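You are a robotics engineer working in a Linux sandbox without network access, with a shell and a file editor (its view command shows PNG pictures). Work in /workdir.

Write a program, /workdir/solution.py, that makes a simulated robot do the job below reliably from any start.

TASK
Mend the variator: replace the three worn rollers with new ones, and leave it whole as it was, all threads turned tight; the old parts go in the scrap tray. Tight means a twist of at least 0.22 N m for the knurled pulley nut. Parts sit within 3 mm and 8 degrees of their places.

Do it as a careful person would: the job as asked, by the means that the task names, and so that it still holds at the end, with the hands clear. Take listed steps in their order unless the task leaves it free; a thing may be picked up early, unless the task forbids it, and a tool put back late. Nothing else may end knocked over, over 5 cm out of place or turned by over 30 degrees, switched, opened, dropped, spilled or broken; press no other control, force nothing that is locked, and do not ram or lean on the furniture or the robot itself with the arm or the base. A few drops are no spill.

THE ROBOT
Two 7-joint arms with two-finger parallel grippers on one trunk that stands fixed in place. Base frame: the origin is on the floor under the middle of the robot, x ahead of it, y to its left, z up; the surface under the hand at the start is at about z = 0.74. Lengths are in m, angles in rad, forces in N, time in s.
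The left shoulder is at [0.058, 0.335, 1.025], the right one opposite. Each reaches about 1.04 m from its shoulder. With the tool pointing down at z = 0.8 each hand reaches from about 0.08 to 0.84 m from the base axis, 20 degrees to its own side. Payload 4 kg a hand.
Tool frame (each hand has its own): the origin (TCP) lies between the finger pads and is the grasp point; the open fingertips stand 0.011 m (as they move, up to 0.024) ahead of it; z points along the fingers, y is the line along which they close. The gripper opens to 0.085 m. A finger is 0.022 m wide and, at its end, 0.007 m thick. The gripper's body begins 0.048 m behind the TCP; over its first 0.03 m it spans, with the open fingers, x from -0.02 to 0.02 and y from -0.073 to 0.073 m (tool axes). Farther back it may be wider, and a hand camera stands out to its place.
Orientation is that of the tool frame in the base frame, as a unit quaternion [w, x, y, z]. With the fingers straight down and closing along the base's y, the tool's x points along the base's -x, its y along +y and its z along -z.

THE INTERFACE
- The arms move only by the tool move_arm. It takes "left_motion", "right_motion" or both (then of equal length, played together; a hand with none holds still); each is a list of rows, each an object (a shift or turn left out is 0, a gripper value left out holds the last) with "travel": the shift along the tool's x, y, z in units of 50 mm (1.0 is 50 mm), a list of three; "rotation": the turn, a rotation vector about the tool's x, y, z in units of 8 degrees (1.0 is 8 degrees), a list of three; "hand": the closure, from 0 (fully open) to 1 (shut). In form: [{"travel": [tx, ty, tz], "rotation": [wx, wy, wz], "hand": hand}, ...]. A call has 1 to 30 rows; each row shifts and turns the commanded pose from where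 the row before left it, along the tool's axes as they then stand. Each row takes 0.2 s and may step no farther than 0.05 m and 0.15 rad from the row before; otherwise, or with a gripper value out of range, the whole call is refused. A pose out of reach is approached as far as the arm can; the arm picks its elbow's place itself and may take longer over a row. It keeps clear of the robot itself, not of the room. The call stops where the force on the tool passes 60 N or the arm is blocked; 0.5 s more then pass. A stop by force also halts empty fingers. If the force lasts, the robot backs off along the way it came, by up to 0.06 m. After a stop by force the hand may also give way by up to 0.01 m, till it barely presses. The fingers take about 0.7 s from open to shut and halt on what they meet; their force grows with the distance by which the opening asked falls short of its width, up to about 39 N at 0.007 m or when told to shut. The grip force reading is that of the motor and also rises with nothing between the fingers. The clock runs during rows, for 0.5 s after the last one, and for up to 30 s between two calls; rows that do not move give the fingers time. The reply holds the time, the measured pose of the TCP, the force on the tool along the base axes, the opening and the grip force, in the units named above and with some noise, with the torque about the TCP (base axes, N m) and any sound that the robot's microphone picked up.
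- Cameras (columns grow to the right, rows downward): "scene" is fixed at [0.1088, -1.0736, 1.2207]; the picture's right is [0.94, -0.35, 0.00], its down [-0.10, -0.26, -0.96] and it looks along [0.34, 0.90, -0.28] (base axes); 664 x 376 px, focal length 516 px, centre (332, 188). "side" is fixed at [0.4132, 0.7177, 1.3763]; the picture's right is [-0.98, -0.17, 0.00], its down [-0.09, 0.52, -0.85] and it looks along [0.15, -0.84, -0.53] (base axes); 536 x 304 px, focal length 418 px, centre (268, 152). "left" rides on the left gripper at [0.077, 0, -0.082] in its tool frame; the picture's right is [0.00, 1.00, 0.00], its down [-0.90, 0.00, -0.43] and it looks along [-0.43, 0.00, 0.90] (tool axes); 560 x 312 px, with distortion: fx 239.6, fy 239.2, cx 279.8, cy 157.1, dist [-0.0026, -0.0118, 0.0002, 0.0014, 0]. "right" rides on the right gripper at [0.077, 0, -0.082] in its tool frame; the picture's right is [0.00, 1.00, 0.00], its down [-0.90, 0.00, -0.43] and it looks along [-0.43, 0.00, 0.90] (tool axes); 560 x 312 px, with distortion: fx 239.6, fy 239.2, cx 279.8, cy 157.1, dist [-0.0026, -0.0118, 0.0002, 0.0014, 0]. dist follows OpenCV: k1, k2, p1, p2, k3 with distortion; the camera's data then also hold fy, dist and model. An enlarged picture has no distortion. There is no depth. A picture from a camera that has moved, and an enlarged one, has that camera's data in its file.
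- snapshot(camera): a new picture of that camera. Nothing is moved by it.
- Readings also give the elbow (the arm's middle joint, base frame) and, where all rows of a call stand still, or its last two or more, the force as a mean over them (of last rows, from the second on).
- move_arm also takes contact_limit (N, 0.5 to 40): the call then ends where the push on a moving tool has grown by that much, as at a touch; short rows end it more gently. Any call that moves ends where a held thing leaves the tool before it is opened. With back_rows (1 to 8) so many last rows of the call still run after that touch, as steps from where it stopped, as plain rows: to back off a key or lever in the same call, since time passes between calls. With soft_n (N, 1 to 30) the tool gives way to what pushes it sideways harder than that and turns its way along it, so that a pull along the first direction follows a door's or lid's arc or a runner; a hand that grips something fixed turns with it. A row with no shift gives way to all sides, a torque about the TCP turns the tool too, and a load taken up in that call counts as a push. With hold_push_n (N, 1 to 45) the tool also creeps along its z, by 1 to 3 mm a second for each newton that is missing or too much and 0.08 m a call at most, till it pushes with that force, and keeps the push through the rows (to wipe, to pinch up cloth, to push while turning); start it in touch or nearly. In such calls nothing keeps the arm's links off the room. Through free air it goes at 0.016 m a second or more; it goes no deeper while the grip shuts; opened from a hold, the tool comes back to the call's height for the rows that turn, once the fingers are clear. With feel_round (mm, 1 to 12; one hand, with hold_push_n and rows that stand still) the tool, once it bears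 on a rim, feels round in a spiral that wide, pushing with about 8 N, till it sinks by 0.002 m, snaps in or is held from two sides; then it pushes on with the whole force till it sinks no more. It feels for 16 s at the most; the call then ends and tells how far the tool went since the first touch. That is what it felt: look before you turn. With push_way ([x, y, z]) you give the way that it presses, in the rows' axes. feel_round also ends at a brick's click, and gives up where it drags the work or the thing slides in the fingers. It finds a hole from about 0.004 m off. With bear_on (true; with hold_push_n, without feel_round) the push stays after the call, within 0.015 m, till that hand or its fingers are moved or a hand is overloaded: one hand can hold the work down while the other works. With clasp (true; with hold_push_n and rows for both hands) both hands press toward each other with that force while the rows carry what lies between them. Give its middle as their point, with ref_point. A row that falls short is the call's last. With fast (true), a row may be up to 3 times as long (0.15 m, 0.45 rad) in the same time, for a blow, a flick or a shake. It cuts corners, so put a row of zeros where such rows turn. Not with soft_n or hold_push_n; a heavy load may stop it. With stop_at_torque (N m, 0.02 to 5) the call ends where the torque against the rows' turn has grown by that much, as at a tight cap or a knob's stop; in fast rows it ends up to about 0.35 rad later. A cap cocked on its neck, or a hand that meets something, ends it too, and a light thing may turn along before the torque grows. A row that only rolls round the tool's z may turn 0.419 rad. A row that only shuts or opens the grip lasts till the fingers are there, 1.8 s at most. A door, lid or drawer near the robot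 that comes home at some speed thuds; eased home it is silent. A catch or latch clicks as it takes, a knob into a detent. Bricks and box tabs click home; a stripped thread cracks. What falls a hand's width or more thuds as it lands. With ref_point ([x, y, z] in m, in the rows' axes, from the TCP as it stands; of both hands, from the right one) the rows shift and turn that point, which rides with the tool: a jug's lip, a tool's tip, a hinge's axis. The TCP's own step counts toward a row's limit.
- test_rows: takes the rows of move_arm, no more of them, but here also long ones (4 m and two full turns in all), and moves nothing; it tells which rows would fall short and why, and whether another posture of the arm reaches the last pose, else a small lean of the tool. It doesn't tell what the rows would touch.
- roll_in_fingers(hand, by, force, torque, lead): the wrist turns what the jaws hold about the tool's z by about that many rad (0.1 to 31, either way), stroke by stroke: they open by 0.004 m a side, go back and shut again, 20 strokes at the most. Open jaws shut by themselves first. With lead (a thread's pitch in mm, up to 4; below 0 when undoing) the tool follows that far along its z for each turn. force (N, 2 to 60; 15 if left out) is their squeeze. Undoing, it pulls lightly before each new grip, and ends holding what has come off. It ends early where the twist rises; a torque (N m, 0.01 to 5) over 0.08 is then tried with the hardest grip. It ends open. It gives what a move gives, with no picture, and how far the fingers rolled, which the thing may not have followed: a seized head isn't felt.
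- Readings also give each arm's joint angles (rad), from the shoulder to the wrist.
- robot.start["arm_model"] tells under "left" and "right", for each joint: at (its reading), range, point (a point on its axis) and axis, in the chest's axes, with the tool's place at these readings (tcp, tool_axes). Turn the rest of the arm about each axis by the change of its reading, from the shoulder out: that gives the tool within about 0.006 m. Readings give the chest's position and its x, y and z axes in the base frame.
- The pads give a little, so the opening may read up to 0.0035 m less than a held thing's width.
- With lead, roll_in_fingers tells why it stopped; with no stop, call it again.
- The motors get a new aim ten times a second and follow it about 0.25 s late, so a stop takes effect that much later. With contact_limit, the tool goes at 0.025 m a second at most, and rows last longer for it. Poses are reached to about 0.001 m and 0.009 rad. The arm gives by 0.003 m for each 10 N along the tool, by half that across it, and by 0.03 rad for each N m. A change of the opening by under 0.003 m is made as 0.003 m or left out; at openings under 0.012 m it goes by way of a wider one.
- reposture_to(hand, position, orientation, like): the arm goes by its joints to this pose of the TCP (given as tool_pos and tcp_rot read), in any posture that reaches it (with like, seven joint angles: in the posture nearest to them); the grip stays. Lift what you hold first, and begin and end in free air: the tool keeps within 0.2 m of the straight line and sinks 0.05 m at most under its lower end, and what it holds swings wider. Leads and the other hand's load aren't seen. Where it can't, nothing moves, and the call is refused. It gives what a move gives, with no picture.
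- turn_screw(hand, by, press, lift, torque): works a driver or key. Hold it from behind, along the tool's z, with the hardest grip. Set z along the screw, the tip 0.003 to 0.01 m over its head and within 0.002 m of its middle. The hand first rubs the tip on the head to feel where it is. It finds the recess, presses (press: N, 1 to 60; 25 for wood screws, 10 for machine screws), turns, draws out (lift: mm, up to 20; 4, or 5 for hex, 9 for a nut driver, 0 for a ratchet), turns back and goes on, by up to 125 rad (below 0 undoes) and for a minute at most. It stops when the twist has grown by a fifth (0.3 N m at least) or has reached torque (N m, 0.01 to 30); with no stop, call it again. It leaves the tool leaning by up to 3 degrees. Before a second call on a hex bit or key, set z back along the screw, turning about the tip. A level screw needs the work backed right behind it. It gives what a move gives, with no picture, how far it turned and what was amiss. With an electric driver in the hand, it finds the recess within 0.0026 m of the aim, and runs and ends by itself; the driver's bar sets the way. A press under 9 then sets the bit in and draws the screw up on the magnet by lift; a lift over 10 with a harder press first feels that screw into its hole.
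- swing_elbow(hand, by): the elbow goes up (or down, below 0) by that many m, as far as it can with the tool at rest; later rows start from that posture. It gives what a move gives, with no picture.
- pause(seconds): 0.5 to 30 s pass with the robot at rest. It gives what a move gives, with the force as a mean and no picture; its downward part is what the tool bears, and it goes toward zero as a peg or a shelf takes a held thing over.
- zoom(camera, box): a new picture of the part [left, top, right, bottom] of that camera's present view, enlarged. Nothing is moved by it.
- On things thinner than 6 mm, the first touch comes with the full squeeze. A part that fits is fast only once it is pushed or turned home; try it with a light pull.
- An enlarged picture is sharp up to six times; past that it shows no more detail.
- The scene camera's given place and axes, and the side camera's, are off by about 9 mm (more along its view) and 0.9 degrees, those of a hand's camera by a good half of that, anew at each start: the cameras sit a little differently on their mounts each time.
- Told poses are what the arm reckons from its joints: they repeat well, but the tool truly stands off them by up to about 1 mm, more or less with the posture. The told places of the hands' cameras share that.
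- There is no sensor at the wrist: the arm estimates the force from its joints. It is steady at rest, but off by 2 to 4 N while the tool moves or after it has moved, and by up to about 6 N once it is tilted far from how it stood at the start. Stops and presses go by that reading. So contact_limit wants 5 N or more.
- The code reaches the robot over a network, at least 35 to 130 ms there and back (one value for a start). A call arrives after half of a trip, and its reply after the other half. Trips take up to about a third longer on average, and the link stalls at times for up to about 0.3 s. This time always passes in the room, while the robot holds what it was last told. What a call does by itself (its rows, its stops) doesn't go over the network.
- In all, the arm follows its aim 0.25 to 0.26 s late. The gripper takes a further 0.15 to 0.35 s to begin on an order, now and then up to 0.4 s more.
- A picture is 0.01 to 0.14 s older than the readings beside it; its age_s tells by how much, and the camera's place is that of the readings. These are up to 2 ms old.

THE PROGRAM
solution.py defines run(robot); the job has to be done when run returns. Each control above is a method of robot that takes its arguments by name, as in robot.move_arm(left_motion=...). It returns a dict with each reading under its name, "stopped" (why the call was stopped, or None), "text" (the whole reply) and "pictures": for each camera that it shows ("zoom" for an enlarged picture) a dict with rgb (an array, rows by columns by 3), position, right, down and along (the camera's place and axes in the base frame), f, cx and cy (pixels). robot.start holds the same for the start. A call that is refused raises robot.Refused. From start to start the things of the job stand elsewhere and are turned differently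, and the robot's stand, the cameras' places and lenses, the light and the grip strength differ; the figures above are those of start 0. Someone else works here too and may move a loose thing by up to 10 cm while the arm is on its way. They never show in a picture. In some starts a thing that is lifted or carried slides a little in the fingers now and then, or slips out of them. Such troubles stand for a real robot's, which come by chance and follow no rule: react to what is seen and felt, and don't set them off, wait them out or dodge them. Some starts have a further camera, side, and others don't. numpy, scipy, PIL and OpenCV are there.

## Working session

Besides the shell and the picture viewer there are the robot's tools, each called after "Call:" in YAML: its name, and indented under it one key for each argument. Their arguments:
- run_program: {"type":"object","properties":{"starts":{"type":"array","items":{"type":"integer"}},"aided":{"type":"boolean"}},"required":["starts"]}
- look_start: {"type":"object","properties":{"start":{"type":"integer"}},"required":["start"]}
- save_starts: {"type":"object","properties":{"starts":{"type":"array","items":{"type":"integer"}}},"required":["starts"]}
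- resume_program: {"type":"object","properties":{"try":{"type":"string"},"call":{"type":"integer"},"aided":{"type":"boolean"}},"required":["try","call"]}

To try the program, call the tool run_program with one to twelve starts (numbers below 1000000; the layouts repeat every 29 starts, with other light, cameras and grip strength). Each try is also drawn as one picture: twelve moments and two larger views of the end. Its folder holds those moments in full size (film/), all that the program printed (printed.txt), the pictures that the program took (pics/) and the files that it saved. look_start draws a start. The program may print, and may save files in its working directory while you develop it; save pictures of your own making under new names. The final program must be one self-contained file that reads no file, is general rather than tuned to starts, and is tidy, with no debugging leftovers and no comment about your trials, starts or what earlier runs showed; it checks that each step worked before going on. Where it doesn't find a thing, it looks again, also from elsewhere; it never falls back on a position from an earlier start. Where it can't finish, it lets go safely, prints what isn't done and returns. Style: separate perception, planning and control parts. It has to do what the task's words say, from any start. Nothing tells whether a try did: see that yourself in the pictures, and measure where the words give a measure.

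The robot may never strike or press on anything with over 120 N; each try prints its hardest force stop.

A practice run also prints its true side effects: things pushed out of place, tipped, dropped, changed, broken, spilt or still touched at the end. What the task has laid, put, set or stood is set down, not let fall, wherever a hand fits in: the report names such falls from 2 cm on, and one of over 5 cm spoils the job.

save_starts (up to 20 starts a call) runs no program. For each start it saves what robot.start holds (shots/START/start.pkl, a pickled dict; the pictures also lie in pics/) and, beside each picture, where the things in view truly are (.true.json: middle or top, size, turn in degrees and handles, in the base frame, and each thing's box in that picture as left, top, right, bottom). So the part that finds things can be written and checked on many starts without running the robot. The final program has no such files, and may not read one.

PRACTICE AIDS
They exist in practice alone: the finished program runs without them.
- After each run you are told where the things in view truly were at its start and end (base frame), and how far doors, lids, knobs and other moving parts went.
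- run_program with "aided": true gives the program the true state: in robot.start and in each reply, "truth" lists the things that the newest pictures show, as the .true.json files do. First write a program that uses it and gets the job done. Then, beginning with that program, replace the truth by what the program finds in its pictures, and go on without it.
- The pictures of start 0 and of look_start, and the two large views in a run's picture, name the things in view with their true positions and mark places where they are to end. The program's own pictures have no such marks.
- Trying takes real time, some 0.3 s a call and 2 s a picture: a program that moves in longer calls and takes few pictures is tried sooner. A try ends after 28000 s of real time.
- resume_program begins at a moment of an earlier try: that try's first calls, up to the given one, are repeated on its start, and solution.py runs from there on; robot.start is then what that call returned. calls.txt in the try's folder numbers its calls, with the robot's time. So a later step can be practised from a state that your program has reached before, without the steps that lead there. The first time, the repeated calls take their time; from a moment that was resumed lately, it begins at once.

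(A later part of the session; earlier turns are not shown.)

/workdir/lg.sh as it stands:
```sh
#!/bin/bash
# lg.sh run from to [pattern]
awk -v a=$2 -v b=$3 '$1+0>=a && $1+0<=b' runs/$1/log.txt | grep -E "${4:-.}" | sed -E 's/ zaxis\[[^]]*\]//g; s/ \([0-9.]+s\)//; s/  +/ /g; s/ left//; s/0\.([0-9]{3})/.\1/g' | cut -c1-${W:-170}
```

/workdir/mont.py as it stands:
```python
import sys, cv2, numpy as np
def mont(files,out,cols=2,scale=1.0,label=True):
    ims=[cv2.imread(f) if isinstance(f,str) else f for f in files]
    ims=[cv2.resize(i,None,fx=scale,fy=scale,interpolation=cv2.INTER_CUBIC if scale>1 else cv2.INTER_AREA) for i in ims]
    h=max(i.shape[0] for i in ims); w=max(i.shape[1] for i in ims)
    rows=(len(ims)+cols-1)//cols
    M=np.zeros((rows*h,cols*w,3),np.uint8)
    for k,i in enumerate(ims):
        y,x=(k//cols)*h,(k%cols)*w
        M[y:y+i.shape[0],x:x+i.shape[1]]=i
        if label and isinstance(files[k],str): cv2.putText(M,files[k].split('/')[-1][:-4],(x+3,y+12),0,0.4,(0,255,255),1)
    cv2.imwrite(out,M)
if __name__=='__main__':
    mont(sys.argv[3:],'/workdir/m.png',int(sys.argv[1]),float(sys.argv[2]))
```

View /workdir/m.png

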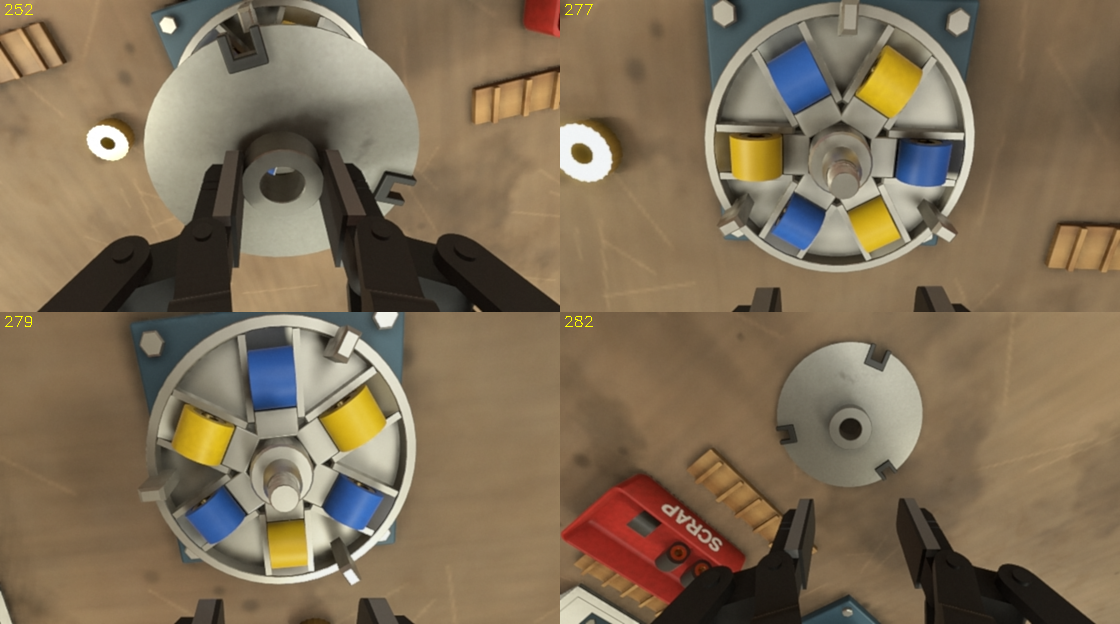

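```bash
cd /workdir; W=200 ./lg.sh 017_start58 60 392 "spin|roll_in|on_axis|arrive" | head -40; grep -n "" runs/017_start58/calls.txt | sed -n 60,66p | cut -c1-300; for s in 017_start*; do :; done; grep -h "spin -\?[0-9]" runs/01[67]_start*/log.txt | sed -E 's/ +/ /g' | awk '{print}' | cut -c1-170 | shuf -n 12
```

```text
 114.6 #34 >> roll_in_fingers ['fingers rolled: -12.392', 'strokes: 5']
 114.6 #34 spin -18.0000 1.0000 -> at P(.6597,.0588,.8585|y145.6) tw5.87/6.11 o.0476 F[0.6, -0.7, 0.4]
 114.6 #34 spin_nut -> 
 122.6 #38 on_axis V38 nut P(.6593,.0600,.8303|y-0.7) -> P(.6593,.0600,.8328|y-0.7) agree 0.99 TRUE err_mm [-0.7 0. -0.2] yaw -102.0 tilt 0
 122.6 #38 spin_nut nut:P(.6593,.0600,.8328|y-0.7) -18.0000 1.0000
 126.8 #40 arrive P(.6593,.0600,.8590|y-24.7) errs [-0.8 0.3 0.9] [-0.2 0.3 -0. ]
 191.2 #41 >> roll_in_fingers ['fingers rolled: -12.392', 'strokes: 5']
 191.2 #41 spin -18.0000 1.0000 -> at P(.6593,.0586,.8619|y144.7) tw5.89/6.11 o.0496 F[-0.4, -1.0, 1.7]
 191.2 #41 spin_nut -> 
 199.5 #45 on_axis V45 nut P(.6593,.0600,.8303|y-0.7) -> P(.6593,.0600,.8356|y-0.7) agree 1.00 TRUE err_mm [-0.7 0. -0.4] yaw -102.0 tilt 0
 199.5 #45 spin_nut nut:P(.6593,.0600,.8356|y-0.7) -18.0000 1.0000
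 203.8 #47 arrive P(.6593,.0600,.8619|y-24.7) errs [-0.6 0.2 0. ] [0.4 0.2 0.3]
 267.4 #48 >> roll_in_fingers ['fingers rolled: -12.392', 'strokes: 5']
 267.4 #48 spin -18.0000 1.0000 -> at P(.6594,.0592,.8646|y144.9) tw5.88/6.09 o.0500 F[-0.1, -0.4, -0.2]
 267.4 #48 spin_nut -> 
 275.2 #52 on_axis V52 nut P(.6593,.0600,.8303|y-0.7) -> P(.6593,.0600,.8372|y-0.7) agree 0.84 TRUE err_mm [-0.7 0. -0.8] yaw -112.0 tilt 0
 275.2 #52 spin_nut nut:P(.6593,.0600,.8372|y-0.7) -1.6773 1.0000
 277.7 #53 arrive P(.6593,.0600,.8634|y-24.7) errs [-0.1 0.5 -0.4]
 315.2 #54 >> roll_in_fingers ['fingers rolled: -5.323', 'strokes: 4', 'stopped: the twist at the wrist rose to the torque asked for']
 315.2 #54 spin -1.6773 1.0000 -> the twist at the wrist rose to the torque asked for at P(.6583,.0593,.8652|y40.6) tw4.21/4.28 o.0512 F[0.3, 1.0, 1.0]
 315.2 #54 spin_nut -> the twist at the wrist rose to the torque asked for 
 315.2 #55 on_axis V55 nut P(.6593,.0600,.8303|y-0.7) -> P(.6593,.0600,.8392|y-0.7) agree 0.84 TRUE err_mm [-0.7 0. 1.2] yaw 60.0 tilt 0
 325.3 #62 on_axis V62 nut P(.6593,.0600,.8303|y-0.7) -> P(.6593,.0600,.8376|y-0.7) agree 1.00 TRUE err_mm [-0.7 0. -0.4] yaw 63.0 tilt 0
 325.3 #62 spin_nut nut:P(.6593,.0600,.8376|y-0.7) -8.5994 1.0000
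 327.7 #63 arrive P(.6593,.0600,.8639|y-24.7) errs [ 0.2 0.1 -0.2]
 391.0 #64 >> roll_in_fingers ['fingers rolled: -5.463', 'strokes: 5', 'stopped: the grip shut on nothing']
 391.0 #64 spin -8.5994 1.0000 -> the grip shut on nothing at P(.6417,.0869,.8627|y83.0) tw4.84/5.00 o.0000 F[1.2, -1.1, 1.6]
 391.0 #64 spin_nut -> the grip shut on nothing 
 391.0 #65 on_axis V65 nut P(.6593,.0600,.8303|y-0.7) 
60:60 322.7 s move_arm
61:61 325.3 s move_arm
62:62 325.4 s zoom
63:63 327.7 s move_arm
64:64 391.0 s roll_in_fingers
65:65 391.1 s zoom
66:66 392.4 s move_arm
```

```bash
cd /workdir; W=200 ./lg.sh 017_start58 392 560 "spin -?[0-9]|roll_in|on_axis|grip|touch" | head -20; grep -h "spin -\?[0-9.]" runs/01[67]_start*/log.txt | sed -E 's/ +/ /g; s/at P.*//' | cut -d' ' -f5- | sed -E 's/^-[0-9.]+/-/; s/^[0-9.]+/+/' | sort | uniq -c;  for d in runs/017_start*; do echo $d $(grep -h "roll_in_fingers" $d/log.txt | sed -E "s/.*rolled: //; s/', 'strokes: /x/; s/', 'stopped: (the twist|it has come|the grip).*/:\1/; s/'\]//" | tr '\n' '|'); done
```

```text
 394.0 #67 !! TROUBLE grip the fingers missed the nut
 401.3 #71 on_axis V71 nut P(.6593,.0600,.8303|y-0.7) -> P(.6593,.0600,.8378|y-0.7) agree 1.00 TRUE err_mm [-0.7 0. -0.2] yaw 13.0 tilt 0
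 446.2 #73 >> roll_in_fingers ['fingers rolled: -3.473', 'strokes: 5', 'stopped: the twist at the wrist rose to the torque asked for']
 446.2 #74 on_axis V74 nut P(.6593,.0600,.8303|y-0.7) -> P(.6593,.0600,.8385|y-0.7) agree 0.82 TRUE err_mm [-0.7 0. 0.5] yaw 13.0 tilt 0
 448.2 #75 grip nut:P(.6593,.0600,.8385|y-0.7) .0336 at P(.6610,.0598,.8647|y-6.7) tw3.45/3.45 o.0321 F[-0.7, -0.6, 1.2]
 450.9 #77 touch P(.6610,.0598,.8847|y-6.7) -> True err_mm [-0.1 -0.2 20. ] F[0.6, -0.2, 1.2]
 455.2 #81 on_axis V81 nut P(.6593,.0600,.8303|y-0.7) -> P(.6593,.0600,.8373|y-0.7) agree 0.91 TRUE err_mm [-0.7 0. -0.7] yaw 16.0 tilt 0
 510.2 #83 >> roll_in_fingers ['fingers rolled: -3.194', 'strokes: 7', 'stopped: the twist at the wrist rose to the torque asked for']
 510.2 #84 on_axis V84 nut P(.6593,.0600,.8303|y-0.7) -> P(.6593,.0600,.8388|y-0.7) agree 0.85 TRUE err_mm [-0.7 0. 0.8] yaw 14.0 tilt 0
 512.0 #85 grip nut:P(.6593,.0600,.8388|y-0.7) .0336 at P(.6591,.0600,.8640|y4.9) tw3.64/3.66 o.0336 F[0.8, -0.9, 0.5]
 515.4 #86 touch P(.6591,.0600,.8840|y4.9) -> False err_mm [ 0.5 -0.2 -0.1] F[0.7, -0.2, 0.1]
 523.5 #91 touch P(.5987,.2082,.7641|y4.9) .0025 -> False err_mm [-0.2 -0. -1.8] F[-0.7, 1.5, 4.4]
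 530.9 #96 on_axis V96 plate P(.6593,.0600,.8133|y-0.7) -> P(.6593,.0600,.8135|y-0.8) agree 0.70 TRUE err_mm [-1.7 0. 0. ] yaw -90.0 tilt 0
 535.3 #98 touch P(.6593,.0600,.8420|y-24.7) .0030 -> False err_mm [-0.5 -0.2 0.7] F[1.3, 0.9, 0.2]
 537.7 #99 grip plate:P(.6593,.0600,.8135|y-0.8) .0314 at P(.6590,.0602,.8414|y-24.2) tw3.17/3.14 o.0295 F[0.8, -1.2, -0.2]
 541.3 #100 touch P(.6590,.0602,.8814|y-24.2) .0040 -> False err_mm [ 0.3 -0.9 -0. ] F[-0.4, 0.3, -2.7]
 550.7 #105 touch P(.4680,-.0316,.7640|y-54.4) .0025 -> False err_mm [ 1.2 -0. -4.1] F[-0.6, -0.8, 4.7]
runs/017_start30 -12.566x5|-12.566x5|-12.566x5|-3.142x2:it has come|15.708x6|15.708x6|7.662x5:the twist|
runs/017_start31 -12.566x5|-12.566x5|-12.566x5|-7.261x4|15.708x6|15.708x6|6.493x5:the twist|
runs/017_start38 -12.566x5|-12.566x5|-12.566x5|-6.283x3:it has come|
runs/017_start46 -12.566x5|-12.566x5|-12.566x5|-7.714x4|-6.283x3|-3.543x4', 'stopped: it turns too hard, or the strokes slip, at about 0.73 N m|-3.142x2:it has come|15.708x6|15.708x6|6.301x5:the twist|
runs/017_start51 -12.566x5|-12.566x5|-12.566x5|-3.543x4', 'stopped: it turns too hard, or the strokes slip, at about 0.72 N m|-6.283x3:it has come|15.882x6|15.708x6|5.864x4:the twist|
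runs/017_start54 -12.566x5|-12.566x5|-12.566x5|-7.767x4:it has come|15.708x6|15.708x6|6.493x5:the twist|
runs/017_start56 -12.566x5|-12.566x5|-12.566x5|-3.142x2:it has come|15.708x6|15.708x6|6.493x5:the twist|
runs/017_start57 -15.533x6|-12.392x5|-12.392x5|-3.176x4', 'stopped: it turns too hard, or the strokes slip, at about 0.90 N m|15.533x6|15.359x6|7.034x5:the twist|
runs/017_start58 -12.392x5|-12.392x5|-12.392x5|-5.323x4:the twist|-5.463x5:the grip|-3.473x5:the twist|-3.194x7:the twist|15.533x6|15.533x6|6.336x5:the twist|
runs/017_start61 -15.882x6|-12.741x5|-12.741x5|-4.485x4', 'stopped: it turns too hard, or the strokes slip, at about 0.71 N m|-3.718x4', 'stopped: it turns too hard, or the strokes slip, at about 0.75 N m|-6.458x3:it has come|15.882x6|15.882x6|6.685x5:the twist|
runs/017_start62 -12.392x5|-12.392x5|-12.392x5|-6.109x3:it has come|
runs/017_start63 -15.708x6|-12.566x5|-12.566x5:it has come|15.708x6|15.708x6|6.458x5:the twist|
```

```bash
cd /workdir; for s in 46 61 51; do echo == $s; W=175 ./lg.sh 017_start$s 230 470 " spin -?[0-9]|on_axis V[0-9]* nut|grip nut|touch P.*\.88[0-9]*\|" | sed -E 's/nut P\([^)]*\) ->//' | head -22; done
```

```text
== 46
 267.1 #50 on_axis V50  P(.6598,.1612,.8382|y-0.1) agree 1.00 TRUE err_mm [-0.2 1.2 0.2] yaw -84.0 tilt 0
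 320.4 #54 on_axis V54  P(.6598,.1612,.8388|y-0.1) agree 1.00 TRUE err_mm [-0.2 1.2 0.8] yaw -81.0 tilt 0
 330.5 #61 on_axis V61  P(.6598,.1612,.8385|y-0.1) agree 0.91 TRUE err_mm [-0.2 1.2 0.5] yaw -82.0 tilt 0
 368.1 #65 on_axis V65  P(.6598,.1612,.8394|y-0.1) agree 0.88 TRUE err_mm [-0.2 1.2 1.4] yaw -83.0 tilt 0
 381.1 #72 on_axis V72  P(.6598,.1612,.8380|y-0.1) agree 0.89 TRUE err_mm [-0.2 1.2 -0. ] yaw -83.0 tilt 0
 420.4 #76 on_axis V76  P(.6598,.1612,.8388|y-0.1) agree 0.82 TRUE err_mm [-0.2 1.2 0.8] yaw -82.0 tilt 0
 430.0 #83 on_axis V83  P(.6598,.1612,.8379|y-0.1) agree 0.90 TRUE err_mm [-0.2 1.2 -0.1] yaw -82.0 tilt 0
 442.2 #86 on_axis V86  P(.6598,.1612,.8437|y-0.1) agree 0.88 TRUE err_mm [-0.2 0.2 0.7] yaw 97.0 tilt 0
== 61
 299.9 #56 on_axis V56  P(.6098,.2094,.8397|y-0.0) agree 0.94 TRUE err_mm [-0.2 -0.6 1.7] yaw 111.0 tilt 0
 340.0 #59 on_axis V59  P(.6098,.2094,.8401|y-0.0) agree 0.95 TRUE err_mm [-0.2 -0.6 2.1] yaw 112.0 tilt 0
 351.0 #66 on_axis V66  P(.6098,.2094,.8395|y-0.0) agree 0.95 TRUE err_mm [-0.2 -0.6 1.5] yaw 112.0 tilt 0
 389.5 #69 on_axis V69  P(.6098,.2094,.8398|y-0.0) agree 0.59 TRUE err_mm [-0.2 -0.6 1.8] yaw 112.0 tilt 0
 399.6 #76 on_axis V76  P(.6098,.2094,.8393|y-0.0) agree 0.84 TRUE err_mm [-0.2 -0.6 1.3] yaw 112.0 tilt 0
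 429.2 #79 on_axis V79  P(.6098,.2094,.8445|y-0.0) agree 0.79 TRUE err_mm [-0.2 -0.6 1.5] yaw -83.0 tilt 0
== 51
 265.8 #50 on_axis V50  P(.6095,.0599,.8384|y-0.2) agree 0.95 TRUE err_mm [-0.5 -0.1 0.4] yaw -94.0 tilt 0
 303.6 #53 on_axis V53  P(.6095,.0599,.8387|y-0.2) agree 0.94 TRUE err_mm [-0.5 -0.1 0.7] yaw 87.0 tilt 0
 313.0 #60 on_axis V60  P(.6095,.0599,.8381|y-0.2) agree 0.90 TRUE err_mm [-0.5 -0.1 0.1] yaw 87.0 tilt 0
 344.4 #64 on_axis V64  P(.6095,.0599,.8439|y-0.2) agree 0.98 TRUE err_mm [-0.5 -0.1 0.9] yaw 86.0 tilt 0
```

```bash
cd /workdir; sed -n 52,62p runs/017_start61/calls.txt; W=175 ./lg.sh 017_start61 280 345 "." | head; sed -n 48,55p runs/017_start46/calls.txt; cat > x4.py <<'E'
import numpy as np
def run(robot):
    def show(tag,r):
        tr=[t for t in r.get('truth',[]) if 'nut' in t['name'] and 'centre' in t]
        print(tag,r['left_tool_pos'],'q7',r['left_joint angles'][6],'F',r['left_contact_force'],'T',r['left_wrist_torque'],'o',r['left_grip_width'],r['stopped'],[(t['centre'],t['yaw'],t['tilt']) for t in tr])
    r=robot.move_arm(left_motion=[{'hand':1.0},{},{}]); show('grip',r)
    for i in range(8):
        r=robot.move_arm(left_motion=[{'rotation':[0,0,-0.5]}]*4,stop_at_torque=0.5); show('turn',r)
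        if r['stopped']: break
    for i in range(3):
        r=robot.move_arm(left_motion=[{'rotation':[0,0,-0.5]}]*4,hold_push_n=6,push_way=[0,0,-1],stop_at_torque=0.5); show('pullturn',r)
        if r['left_tool_pos'][2]>0.875: break
E
cp x4.py solution.py
```

```text
52 291.6 s roll_in_fingers
53 293.0 s move_arm
54 294.0 s move_arm
55 299.9 s move_arm
56 300.1 s zoom
57 302.3 s move_arm
58 340.0 s roll_in_fingers
59 340.2 s zoom
60 341.8 s move_arm
61 343.2 s move_arm
62 344.3 s pause
 291.6 #52 >> roll_in_fingers ['fingers rolled: -12.741', 'strokes: 5']
 291.6 #52 spin -17.5338 1.0000 -> at P(.6099,.2096,.8655|y177.5) tw6.02/0.17 o.0500 F[-1.1, -0.3, -1.8]
 291.6 #52 spin_nut -> 
 293.0 #53 hover_over nut
 299.9 #55 travel P(.6098,.2094,.9032|y-12.1) at P(.6105,.2091,.9037|y-11.8) tw3.17/3.15 o.0467 F[0.1, -0.7, -0.8]
 299.9 #56 on_axis V56 nut P(.6098,.2094,.8319|y-0.0) -> P(.6098,.2094,.8397|y-0.0) agree 0.94 TRUE err_mm [-0.2 -0.6 1.7] yaw 111.0 tilt 0
 299.9 #56 hover_over -> nut:P(.6098,.2094,.8397|y-0.0) 
 299.9 #56 spin_nut nut:P(.6098,.2094,.8397|y-0.0) -6.2832 1.0000
 302.3 #57 arrive P(.6098,.2094,.8659|y-12.1) errs [-0.1 -0.1 0.4]
 340.0 #58 >> roll_in_fingers ['fingers rolled: -4.485', 'strokes: 4', 'stopped: it turns too hard, or the strokes slip, at about 0.71 N m']
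48 261.4 s move_arm
49 267.1 s move_arm
50 267.2 s zoom
51 269.4 s move_arm
52 270.9 s move_arm
53 320.4 s roll_in_fingers
54 320.5 s zoom
55 322.3 s move_arm
```

Call:
resume_program:
  try: "017_start61"
  call: 57
  aided: true

```text
start 61: the program ran to its end; ended at 308 s after 5 calls; force stops 0; side effects: variator nut is still touched; picture: runs/018_start61/film.png
truly, at the start (base frame, m): blue roller middle [0.4, 0.062, 0.751], turned -32.0 degrees; blue roller middle [0.731, 0.202, 0.751], turned 29.0 degrees; yellow roller middle [0.61, 0.248, 0.801], turned 90.0 degrees; blue roller middle [0.577, -0.117, 0.751], turned -158.0 degrees; yellow roller middle [0.577, 0.191, 0.801], turned -150.0 degrees; ramp plate middle [0.61, 0.21, 0.822], turned -90.0 degrees; knurled pulley nut middle [0.61, 0.21, 0.838], turned -90.0 degrees; worn roller middle [0.577, 0.229, 0.801], turned 150.0 degrees; scrap tray top [0.635, -0.004, 0.744], turned -107.0 degrees; roller cradle middle [0.68, 0.43, 0.745], turned -90.0 degrees; roller cradle middle [0.54, -0.01, 0.745], turned -90.0 degrees
truly, at the end (base frame, m): blue roller middle [0.4, 0.062, 0.751], turned -32.0 degrees; blue roller middle [0.731, 0.202, 0.751], turned 29.0 degrees; yellow roller middle [0.61, 0.248, 0.801], turned 90.0 degrees; blue roller middle [0.577, -0.117, 0.751], turned -158.0 degrees; ramp plate middle [0.61, 0.21, 0.822], turned -90.0 degrees; knurled pulley nut middle [0.61, 0.21, 0.845], turned 113.0 degrees; worn roller middle [0.577, 0.229, 0.801], turned 150.0 degrees; scrap tray top [0.635, -0.004, 0.744], turned -107.0 degrees; scrap tray middle [0.635, -0.004, 0.754], turned -107.0 degrees; roller cradle middle [0.54, -0.01, 0.745],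 turned -90.0 degrees; roller cradle middle [0.68, 0.43, 0.745], turned -90.0 degrees; leaflet middle [0.886, 0.17, 0.873], turned -84.0 degrees; roller cradle middle [0.73, -0.01, 0.745], turned -90.0 degrees
grip [0.6094, 0.2098, 0.8654] q7 -0.021 F [1.1, -2.5, 0.3] T [0.36, 0.28, 0.26] o 0.0333 None [([0.61, 0.21, 0.845], 111.0, 0)]
turn [0.6094, 0.2097, 0.8654] q7 -0.22 F [0.4, -1.7, -1.4] T [0.35, -0.01, 0.09] o 0.0315 stopped in row 4 (left hand): the torque grew by the amount asked; the commanded pose is now the measured one [([0.61, 0.21, 0.845], 113.0, 0)]
pullturn [0.6094, 0.2097, 0.8655] q7 -0.222 F [2.3, -1.0, -0.8] T [0.23, 0.16, 0.09] o 0.0315 stopped in row 2 (left hand): the torque grew by the amount asked; the commanded pose is now the measured one [([0.61, 0.21, 0.845], 113.0, 0)]
pullturn [0.6093, 0.2097, 0.8656] q7 -0.23 F [0.4, -1.8, 0.7] T [0.38, 0.06, -0.02] o 0.0315 stopped in row 2 (left hand): the torque grew by the amount asked; the commanded pose is now the measured one [([0.61, 0.21, 0.845], 113.0, 0)]
pullturn [0.6092, 0.2096, 0.8658] q7 -0.246 F [0.8, -2.9, -1.5] T [0.57, 0.2, -0.01] o 0.0319 stopped in row 2 (left hand): the torque grew by the amount asked; the commanded pose is now the measured one [([0.61, 0.21, 0.845], 113.0, 0)]
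```

```bash
cd /workdir; cat > x4.py <<'E'
import numpy as np
def run(robot):
    def show(tag,r):
        tr=[t for t in r.get('truth',[]) if 'nut' in t['name'] and 'centre' in t]
        print(tag,r['left_tool_pos'],'q7',r['left_joint angles'][6],'F',r['left_contact_force'],'T',r['left_wrist_torque'],'o',r['left_grip_width'],(r['stopped'] or '')[:50],[(t['centre'],t['yaw'],t['tilt']) for t in tr])
        return r['left_tool_pos'][2]>0.875
    r=robot.move_arm(left_motion=[{'hand':1.0},{},{}]); show('grip',r)
    r=robot.move_arm(left_motion=[{'rotation':[0,0,-0.25]}]*4); show('turn',r)
    for f in (4,8,14):
        r=robot.move_arm(left_motion=[{}]*8,hold_push_n=f,push_way=[0,0,-1])
        if show('pull%d'%f,r): return
    r=robot.move_arm(left_motion=[{'rotation':[0,0,0.5]}]*6); show('back',r)
    r=robot.move_arm(left_motion=[{'rotation':[0,0,-0.25]}]*14,hold_push_n=6,push_way=[0,0,-1])
    if show('pullturn',r): return
    r=robot.move_arm(left_motion=[{'rotation':[0,0,-0.25]}]*8,hold_push_n=6,push_way=[0,0,-1])
    if show('pullturn',r): return
E
cp x4.py solution.py
```

```text
(no output)
```

Call:
resume_program:
  try: "017_start61"
  call: 57
  aided: true

```text
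start 61: the program ran to its end; ended at 310 s after 4 calls; force stops 0; side effects: variator nut is still touched; picture: runs/019_start61/film.png
truly, at the start (base frame, m): blue roller middle [0.4, 0.062, 0.751], turned -32.0 degrees; blue roller middle [0.731, 0.202, 0.751], turned 29.0 degrees; yellow roller middle [0.61, 0.248, 0.801], turned 90.0 degrees; blue roller middle [0.577, -0.117, 0.751], turned -158.0 degrees; yellow roller middle [0.577, 0.191, 0.801], turned -150.0 degrees; ramp plate middle [0.61, 0.21, 0.822], turned -90.0 degrees; knurled pulley nut middle [0.61, 0.21, 0.838], turned -90.0 degrees; worn roller middle [0.577, 0.229, 0.801], turned 150.0 degrees; scrap tray top [0.635, -0.004, 0.744], turned -107.0 degrees; roller cradle middle [0.68, 0.43, 0.745], turned -90.0 degrees; roller cradle middle [0.54, -0.01, 0.745], turned -90.0 degrees
truly, at the end (base frame, m): blue roller middle [0.4, 0.062, 0.751], turned -32.0 degrees; blue roller middle [0.731, 0.202, 0.751], turned 29.0 degrees; yellow roller middle [0.61, 0.248, 0.801], turned 90.0 degrees; blue roller middle [0.577, -0.117, 0.751], turned -158.0 degrees; ramp plate middle [0.61, 0.21, 0.822], turned -90.0 degrees; knurled pulley nut middle [0.61, 0.21, 0.88], turned 109.0 degrees; worn roller middle [0.577, 0.229, 0.801], turned 150.0 degrees; scrap tray top [0.635, -0.004, 0.744], turned -107.0 degrees; scrap tray middle [0.635, -0.004, 0.754], turned -107.0 degrees; roller cradle middle [0.68, 0.43, 0.745], turned -90.0 degrees; roller cradle middle [0.54, -0.01, 0.745], turned -90.0 degrees; leaflet middle [0.886, 0.17, 0.873], turned -84.0 degrees; roller cradle middle [0.73, -0.01, 0.745], turned -90.0 degrees
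grip [0.6094, 0.2098, 0.8654] q7 -0.021 F [1.1, -2.5, 0.3] T [0.36, 0.28, 0.26] o 0.0333  [([0.61, 0.21, 0.845], 111.0, 0)]
turn [0.6094, 0.2097, 0.8654] q7 -0.141 F [-0.1, -3.0, -0.3] T [0.57, -0.15, 0.02] o 0.0312  [([0.61, 0.21, 0.845], 109.0, 0)]
pull4 [0.6099, 0.2101, 0.8734] q7 -0.138 F [0.1, -2.5, -0.7] T [0.31, 0.05, 0.12] o 0.0312  [([0.61, 0.211, 0.853], 109.0, 0)]
pull8 [0.6098, 0.2097, 0.8999] q7 -0.138 F [-0.9, -2.0, -1.0] T [0.16, -0.1, 0.09] o 0.0312  [([0.61, 0.21, 0.88], 109.0, 0)]
```

```bash
cd /workdir; cat > x4.py <<'E'
import numpy as np
def run(robot):
    def show(tag,r):
        tr=[t for t in r.get('truth',[]) if 'nut' in t['name'] and 'centre' in t]
        print(tag,r['left_tool_pos'],'q7',r['left_joint angles'][6],'F',r['left_contact_force'],'T',r['left_wrist_torque'],'o',r['left_grip_width'],(r['stopped'] or '')[:50],[(t['centre'],t['yaw'],t['tilt']) for t in tr])
        return r['left_tool_pos'][2]>0.870
    r=robot.move_arm(left_motion=[{'hand':1.0},{},{}]); show('grip',r)
    for f in (4,8):
        r=robot.move_arm(left_motion=[{}]*6,hold_push_n=f,push_way=[0,0,-1])
        if show('pull%d'%f,r): return
    r=robot.move_arm(left_motion=[{'rotation':[0,0,-0.5]}]*4,stop_at_torque=0.5); show('turn',r)
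    for f in (4,8):
        r=robot.move_arm(left_motion=[{}]*6,hold_push_n=f,push_way=[0,0,-1])
        if show('pull%d'%f,r): return
    for i in range(4):
        r=robot.move_arm(left_motion=[{'rotation':[0,0,-0.25]}]*4); show('turn',r)
        r=robot.move_arm(left_motion=[{}]*6,hold_push_n=5,push_way=[0,0,-1])
        if show('pull',r): return
E
cp x4.py solution.py
```

```text
(no output)
```

Call:
resume_program:
  try: "017_start61"
  call: 57
  aided: true

```text
start 61: the program ran to its end; ended at 307 s after 3 calls; force stops 0; side effects: variator nut is still touched; picture: runs/020_start61/film.png
truly, at the start (base frame, m): blue roller middle [0.4, 0.062, 0.751], turned -32.0 degrees; blue roller middle [0.731, 0.202, 0.751], turned 29.0 degrees; yellow roller middle [0.61, 0.248, 0.801], turned 90.0 degrees; blue roller middle [0.577, -0.117, 0.751], turned -158.0 degrees; yellow roller middle [0.577, 0.191, 0.801], turned -150.0 degrees; ramp plate middle [0.61, 0.21, 0.822], turned -90.0 degrees; knurled pulley nut middle [0.61, 0.21, 0.838], turned -90.0 degrees; worn roller middle [0.577, 0.229, 0.801], turned 150.0 degrees; scrap tray top [0.635, -0.004, 0.744], turned -107.0 degrees; roller cradle middle [0.68, 0.43, 0.745], turned -90.0 degrees; roller cradle middle [0.54, -0.01, 0.745], turned -90.0 degrees
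truly, at the end (base frame, m): blue roller middle [0.4, 0.062, 0.751], turned -32.0 degrees; blue roller middle [0.731, 0.202, 0.751], turned 29.0 degrees; yellow roller middle [0.61, 0.248, 0.801], turned 90.0 degrees; blue roller middle [0.577, -0.117, 0.751], turned -158.0 degrees; ramp plate middle [0.61, 0.21, 0.822], turned -90.0 degrees; knurled pulley nut middle [0.61, 0.21, 0.865], turned 111.0 degrees; worn roller middle [0.577, 0.229, 0.801], turned 150.0 degrees; scrap tray top [0.635, -0.004, 0.744], turned -107.0 degrees; scrap tray middle [0.635, -0.004, 0.754], turned -107.0 degrees; roller cradle middle [0.68, 0.43, 0.745], turned -90.0 degrees; roller cradle middle [0.54, -0.01, 0.745], turned -90.0 degrees; leaflet middle [0.886, 0.17, 0.873], turned -84.0 degrees; roller cradle middle [0.73, -0.01, 0.745], turned -90.0 degrees
grip [0.6094, 0.2098, 0.8654] q7 -0.021 F [1.1, -2.5, 0.3] T [0.36, 0.28, 0.26] o 0.0333  [([0.61, 0.21, 0.845], 111.0, 0)]
pull4 [0.6097, 0.2099, 0.8691] q7 -0.019 F [1.3, -1.4, -0.7] T [0.3, 0.06, -0.02] o 0.0333  [([0.61, 0.21, 0.849], 111.0, 0)]
pull8 [0.6097, 0.2096, 0.8857] q7 -0.019 F [1.0, -2.0, -0.9] T [0.36, 0.23, 0.15] o 0.0333  [([0.61, 0.21, 0.865], 111.0, 0)]
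```

```bash
cd /workdir; cat > x4.py <<'E'
import numpy as np, cv2
def run(robot):
    def show(tag,r):
        tr=[t for t in r.get('truth',[]) if 'plate' in t['name'] and 'centre' in t]
        print(tag,r['left_tool_pos'],r['left_tcp_rot'],'F',r['left_contact_force'],'o',r['left_grip_width'],(r['stopped'] or '')[:50],[(t['centre'],t['yaw'],t['tilt']) for t in tr])
        return r['left_tool_pos'][2]<0.846
    r=robot.pause(seconds=0.5); show('start',r)
    robot.zoom(camera='left',box=[150,0,410,145]); robot.zoom(camera='left',box=[330,100,560,228])
    r=robot.move_arm(left_motion=[{}]*5,hold_push_n=8)
    if show('push',r): return
    robot.zoom(camera='left',box=[150,0,410,145])
    r=robot.move_arm(left_motion=[{}]*3,hold_push_n=8,feel_round=2); print(r['text'][-200:])
    if show('feel',r): return
    r=robot.move_arm(left_motion=[{'hand':0.55},{},{},{}]); show('open',r)
    robot.zoom(camera='left',box=[150,0,410,145])
E
cp x4.py solution.py
```

```text
(no output)
```

Call:
resume_program:
  try: "017_start30"
  call: 257
  aided: true

```text
start 30: the program ran to its end; ended at 642 s after 8 calls; force stops 0; side effects: none; picture: runs/021_start30/film.png
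truly, at the start (base frame, m): blue roller middle [0.465, -0.079, 0.751], turned -81.0 degrees; blue roller middle [0.725, 0.151, 0.751], turned -142.0 degrees; yellow roller middle [0.61, 0.148, 0.801], turned 90.0 degrees; blue roller middle [0.522, 0.063, 0.751], turned -66.0 degrees; yellow roller middle [0.577, 0.091, 0.801], turned -150.0 degrees; ramp plate middle [0.61, 0.11, 0.822], turned -90.0 degrees; knurled pulley nut middle [0.61, 0.11, 0.838], turned -90.0 degrees; worn roller middle [0.577, 0.129, 0.801], turned 150.0 degrees; scrap tray top [0.636, -0.138, 0.744], turned -91.0 degrees; roller cradle middle [0.54, -0.11, 0.745], turned -90.0 degrees; scrap tray middle [0.636, -0.138, 0.754], turned -91.0 degrees
truly, at the end (base frame, m): blue roller middle [0.577, 0.129, 0.801], turned -30.0 degrees; blue roller middle [0.61, 0.072, 0.801], turned 90.0 degrees; yellow roller middle [0.61, 0.148, 0.801], turned 90.0 degrees; blue roller middle [0.643, 0.129, 0.801], turned 30.0 degrees; ramp plate middle [0.61, 0.11, 0.83], turned -84.0 degrees; knurled pulley nut middle [0.595, 0.256, 0.747], turned -60.0 degrees; worn roller middle [0.618, -0.167, 0.755], turned 0.0 degrees; scrap tray top [0.636, -0.138, 0.744], turned -91.0 degrees; roller cradle middle [0.54, -0.11, 0.745], turned -90.0 degrees; roller cradle middle [0.68, 0.33, 0.745], turned -90.0 degrees; scrap tray middle [0.636, -0.138, 0.754], turned -91.0 degrees; roller cradle middle [0.73, -0.11, 0.745], turned -90.0 degrees; leaflet middle [0.893, 0.041, 0.873], turned -96.0 degrees
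start [0.6103, 0.1096, 0.8522] [0.0, 0.991, -0.136, -0.002] F [0.4, -1.7, -2.7] o 0.0295  [([0.61, 0.11, 0.83], -84.0, 0)]
push [0.6107, 0.1095, 0.852] [0.0, 0.991, -0.137, 0.001] F [-1.3, -1.0, 5.7] o 0.0295  [([0.611, 0.11, 0.83], -84.0, 0)]
 [3.665, -3.491]
the left tool went since the first touch: [0.0002, -0.0002, -0.0015]
chest position: [-0.0, -0.0, 1.0248]
chest axes: [[1.0, 0.0, 0.0001], [0.0, 1.0, -0.0001], [-0.0001, 0.0001, 1.0]]
feel [0.6112, 0.1091, 0.8505] [-0.003, 0.99, -0.144, -0.001] F [0.5, 2.5, 4.4] o 0.0295  [([0.611, 0.11, 0.83], -84.0, 0)]
open [0.6109, 0.1091, 0.8506] [-0.003, 0.99, -0.144, -0.001] F [-0.3, -1.1, -0.4] o 0.0379  [([0.61, 0.11, 0.83], -84.0, 0)]
```

```bash
cd /workdir; ls runs/021_start30/pics | tail -12; python3 - <<'E'
import glob,cv2
from mont import mont
fs=sorted(glob.glob('/workdir/runs/021_start30/pics/*_zoom.png'))[-4:]
mont([cv2.imread(f) for f in fs],'m.png',2)
E
```

```text
288_zoom.json
288_zoom.png
289_zoom.json
289_zoom.png
291_zoom.json
291_zoom.png
295_zoom.json
295_zoom.png
```

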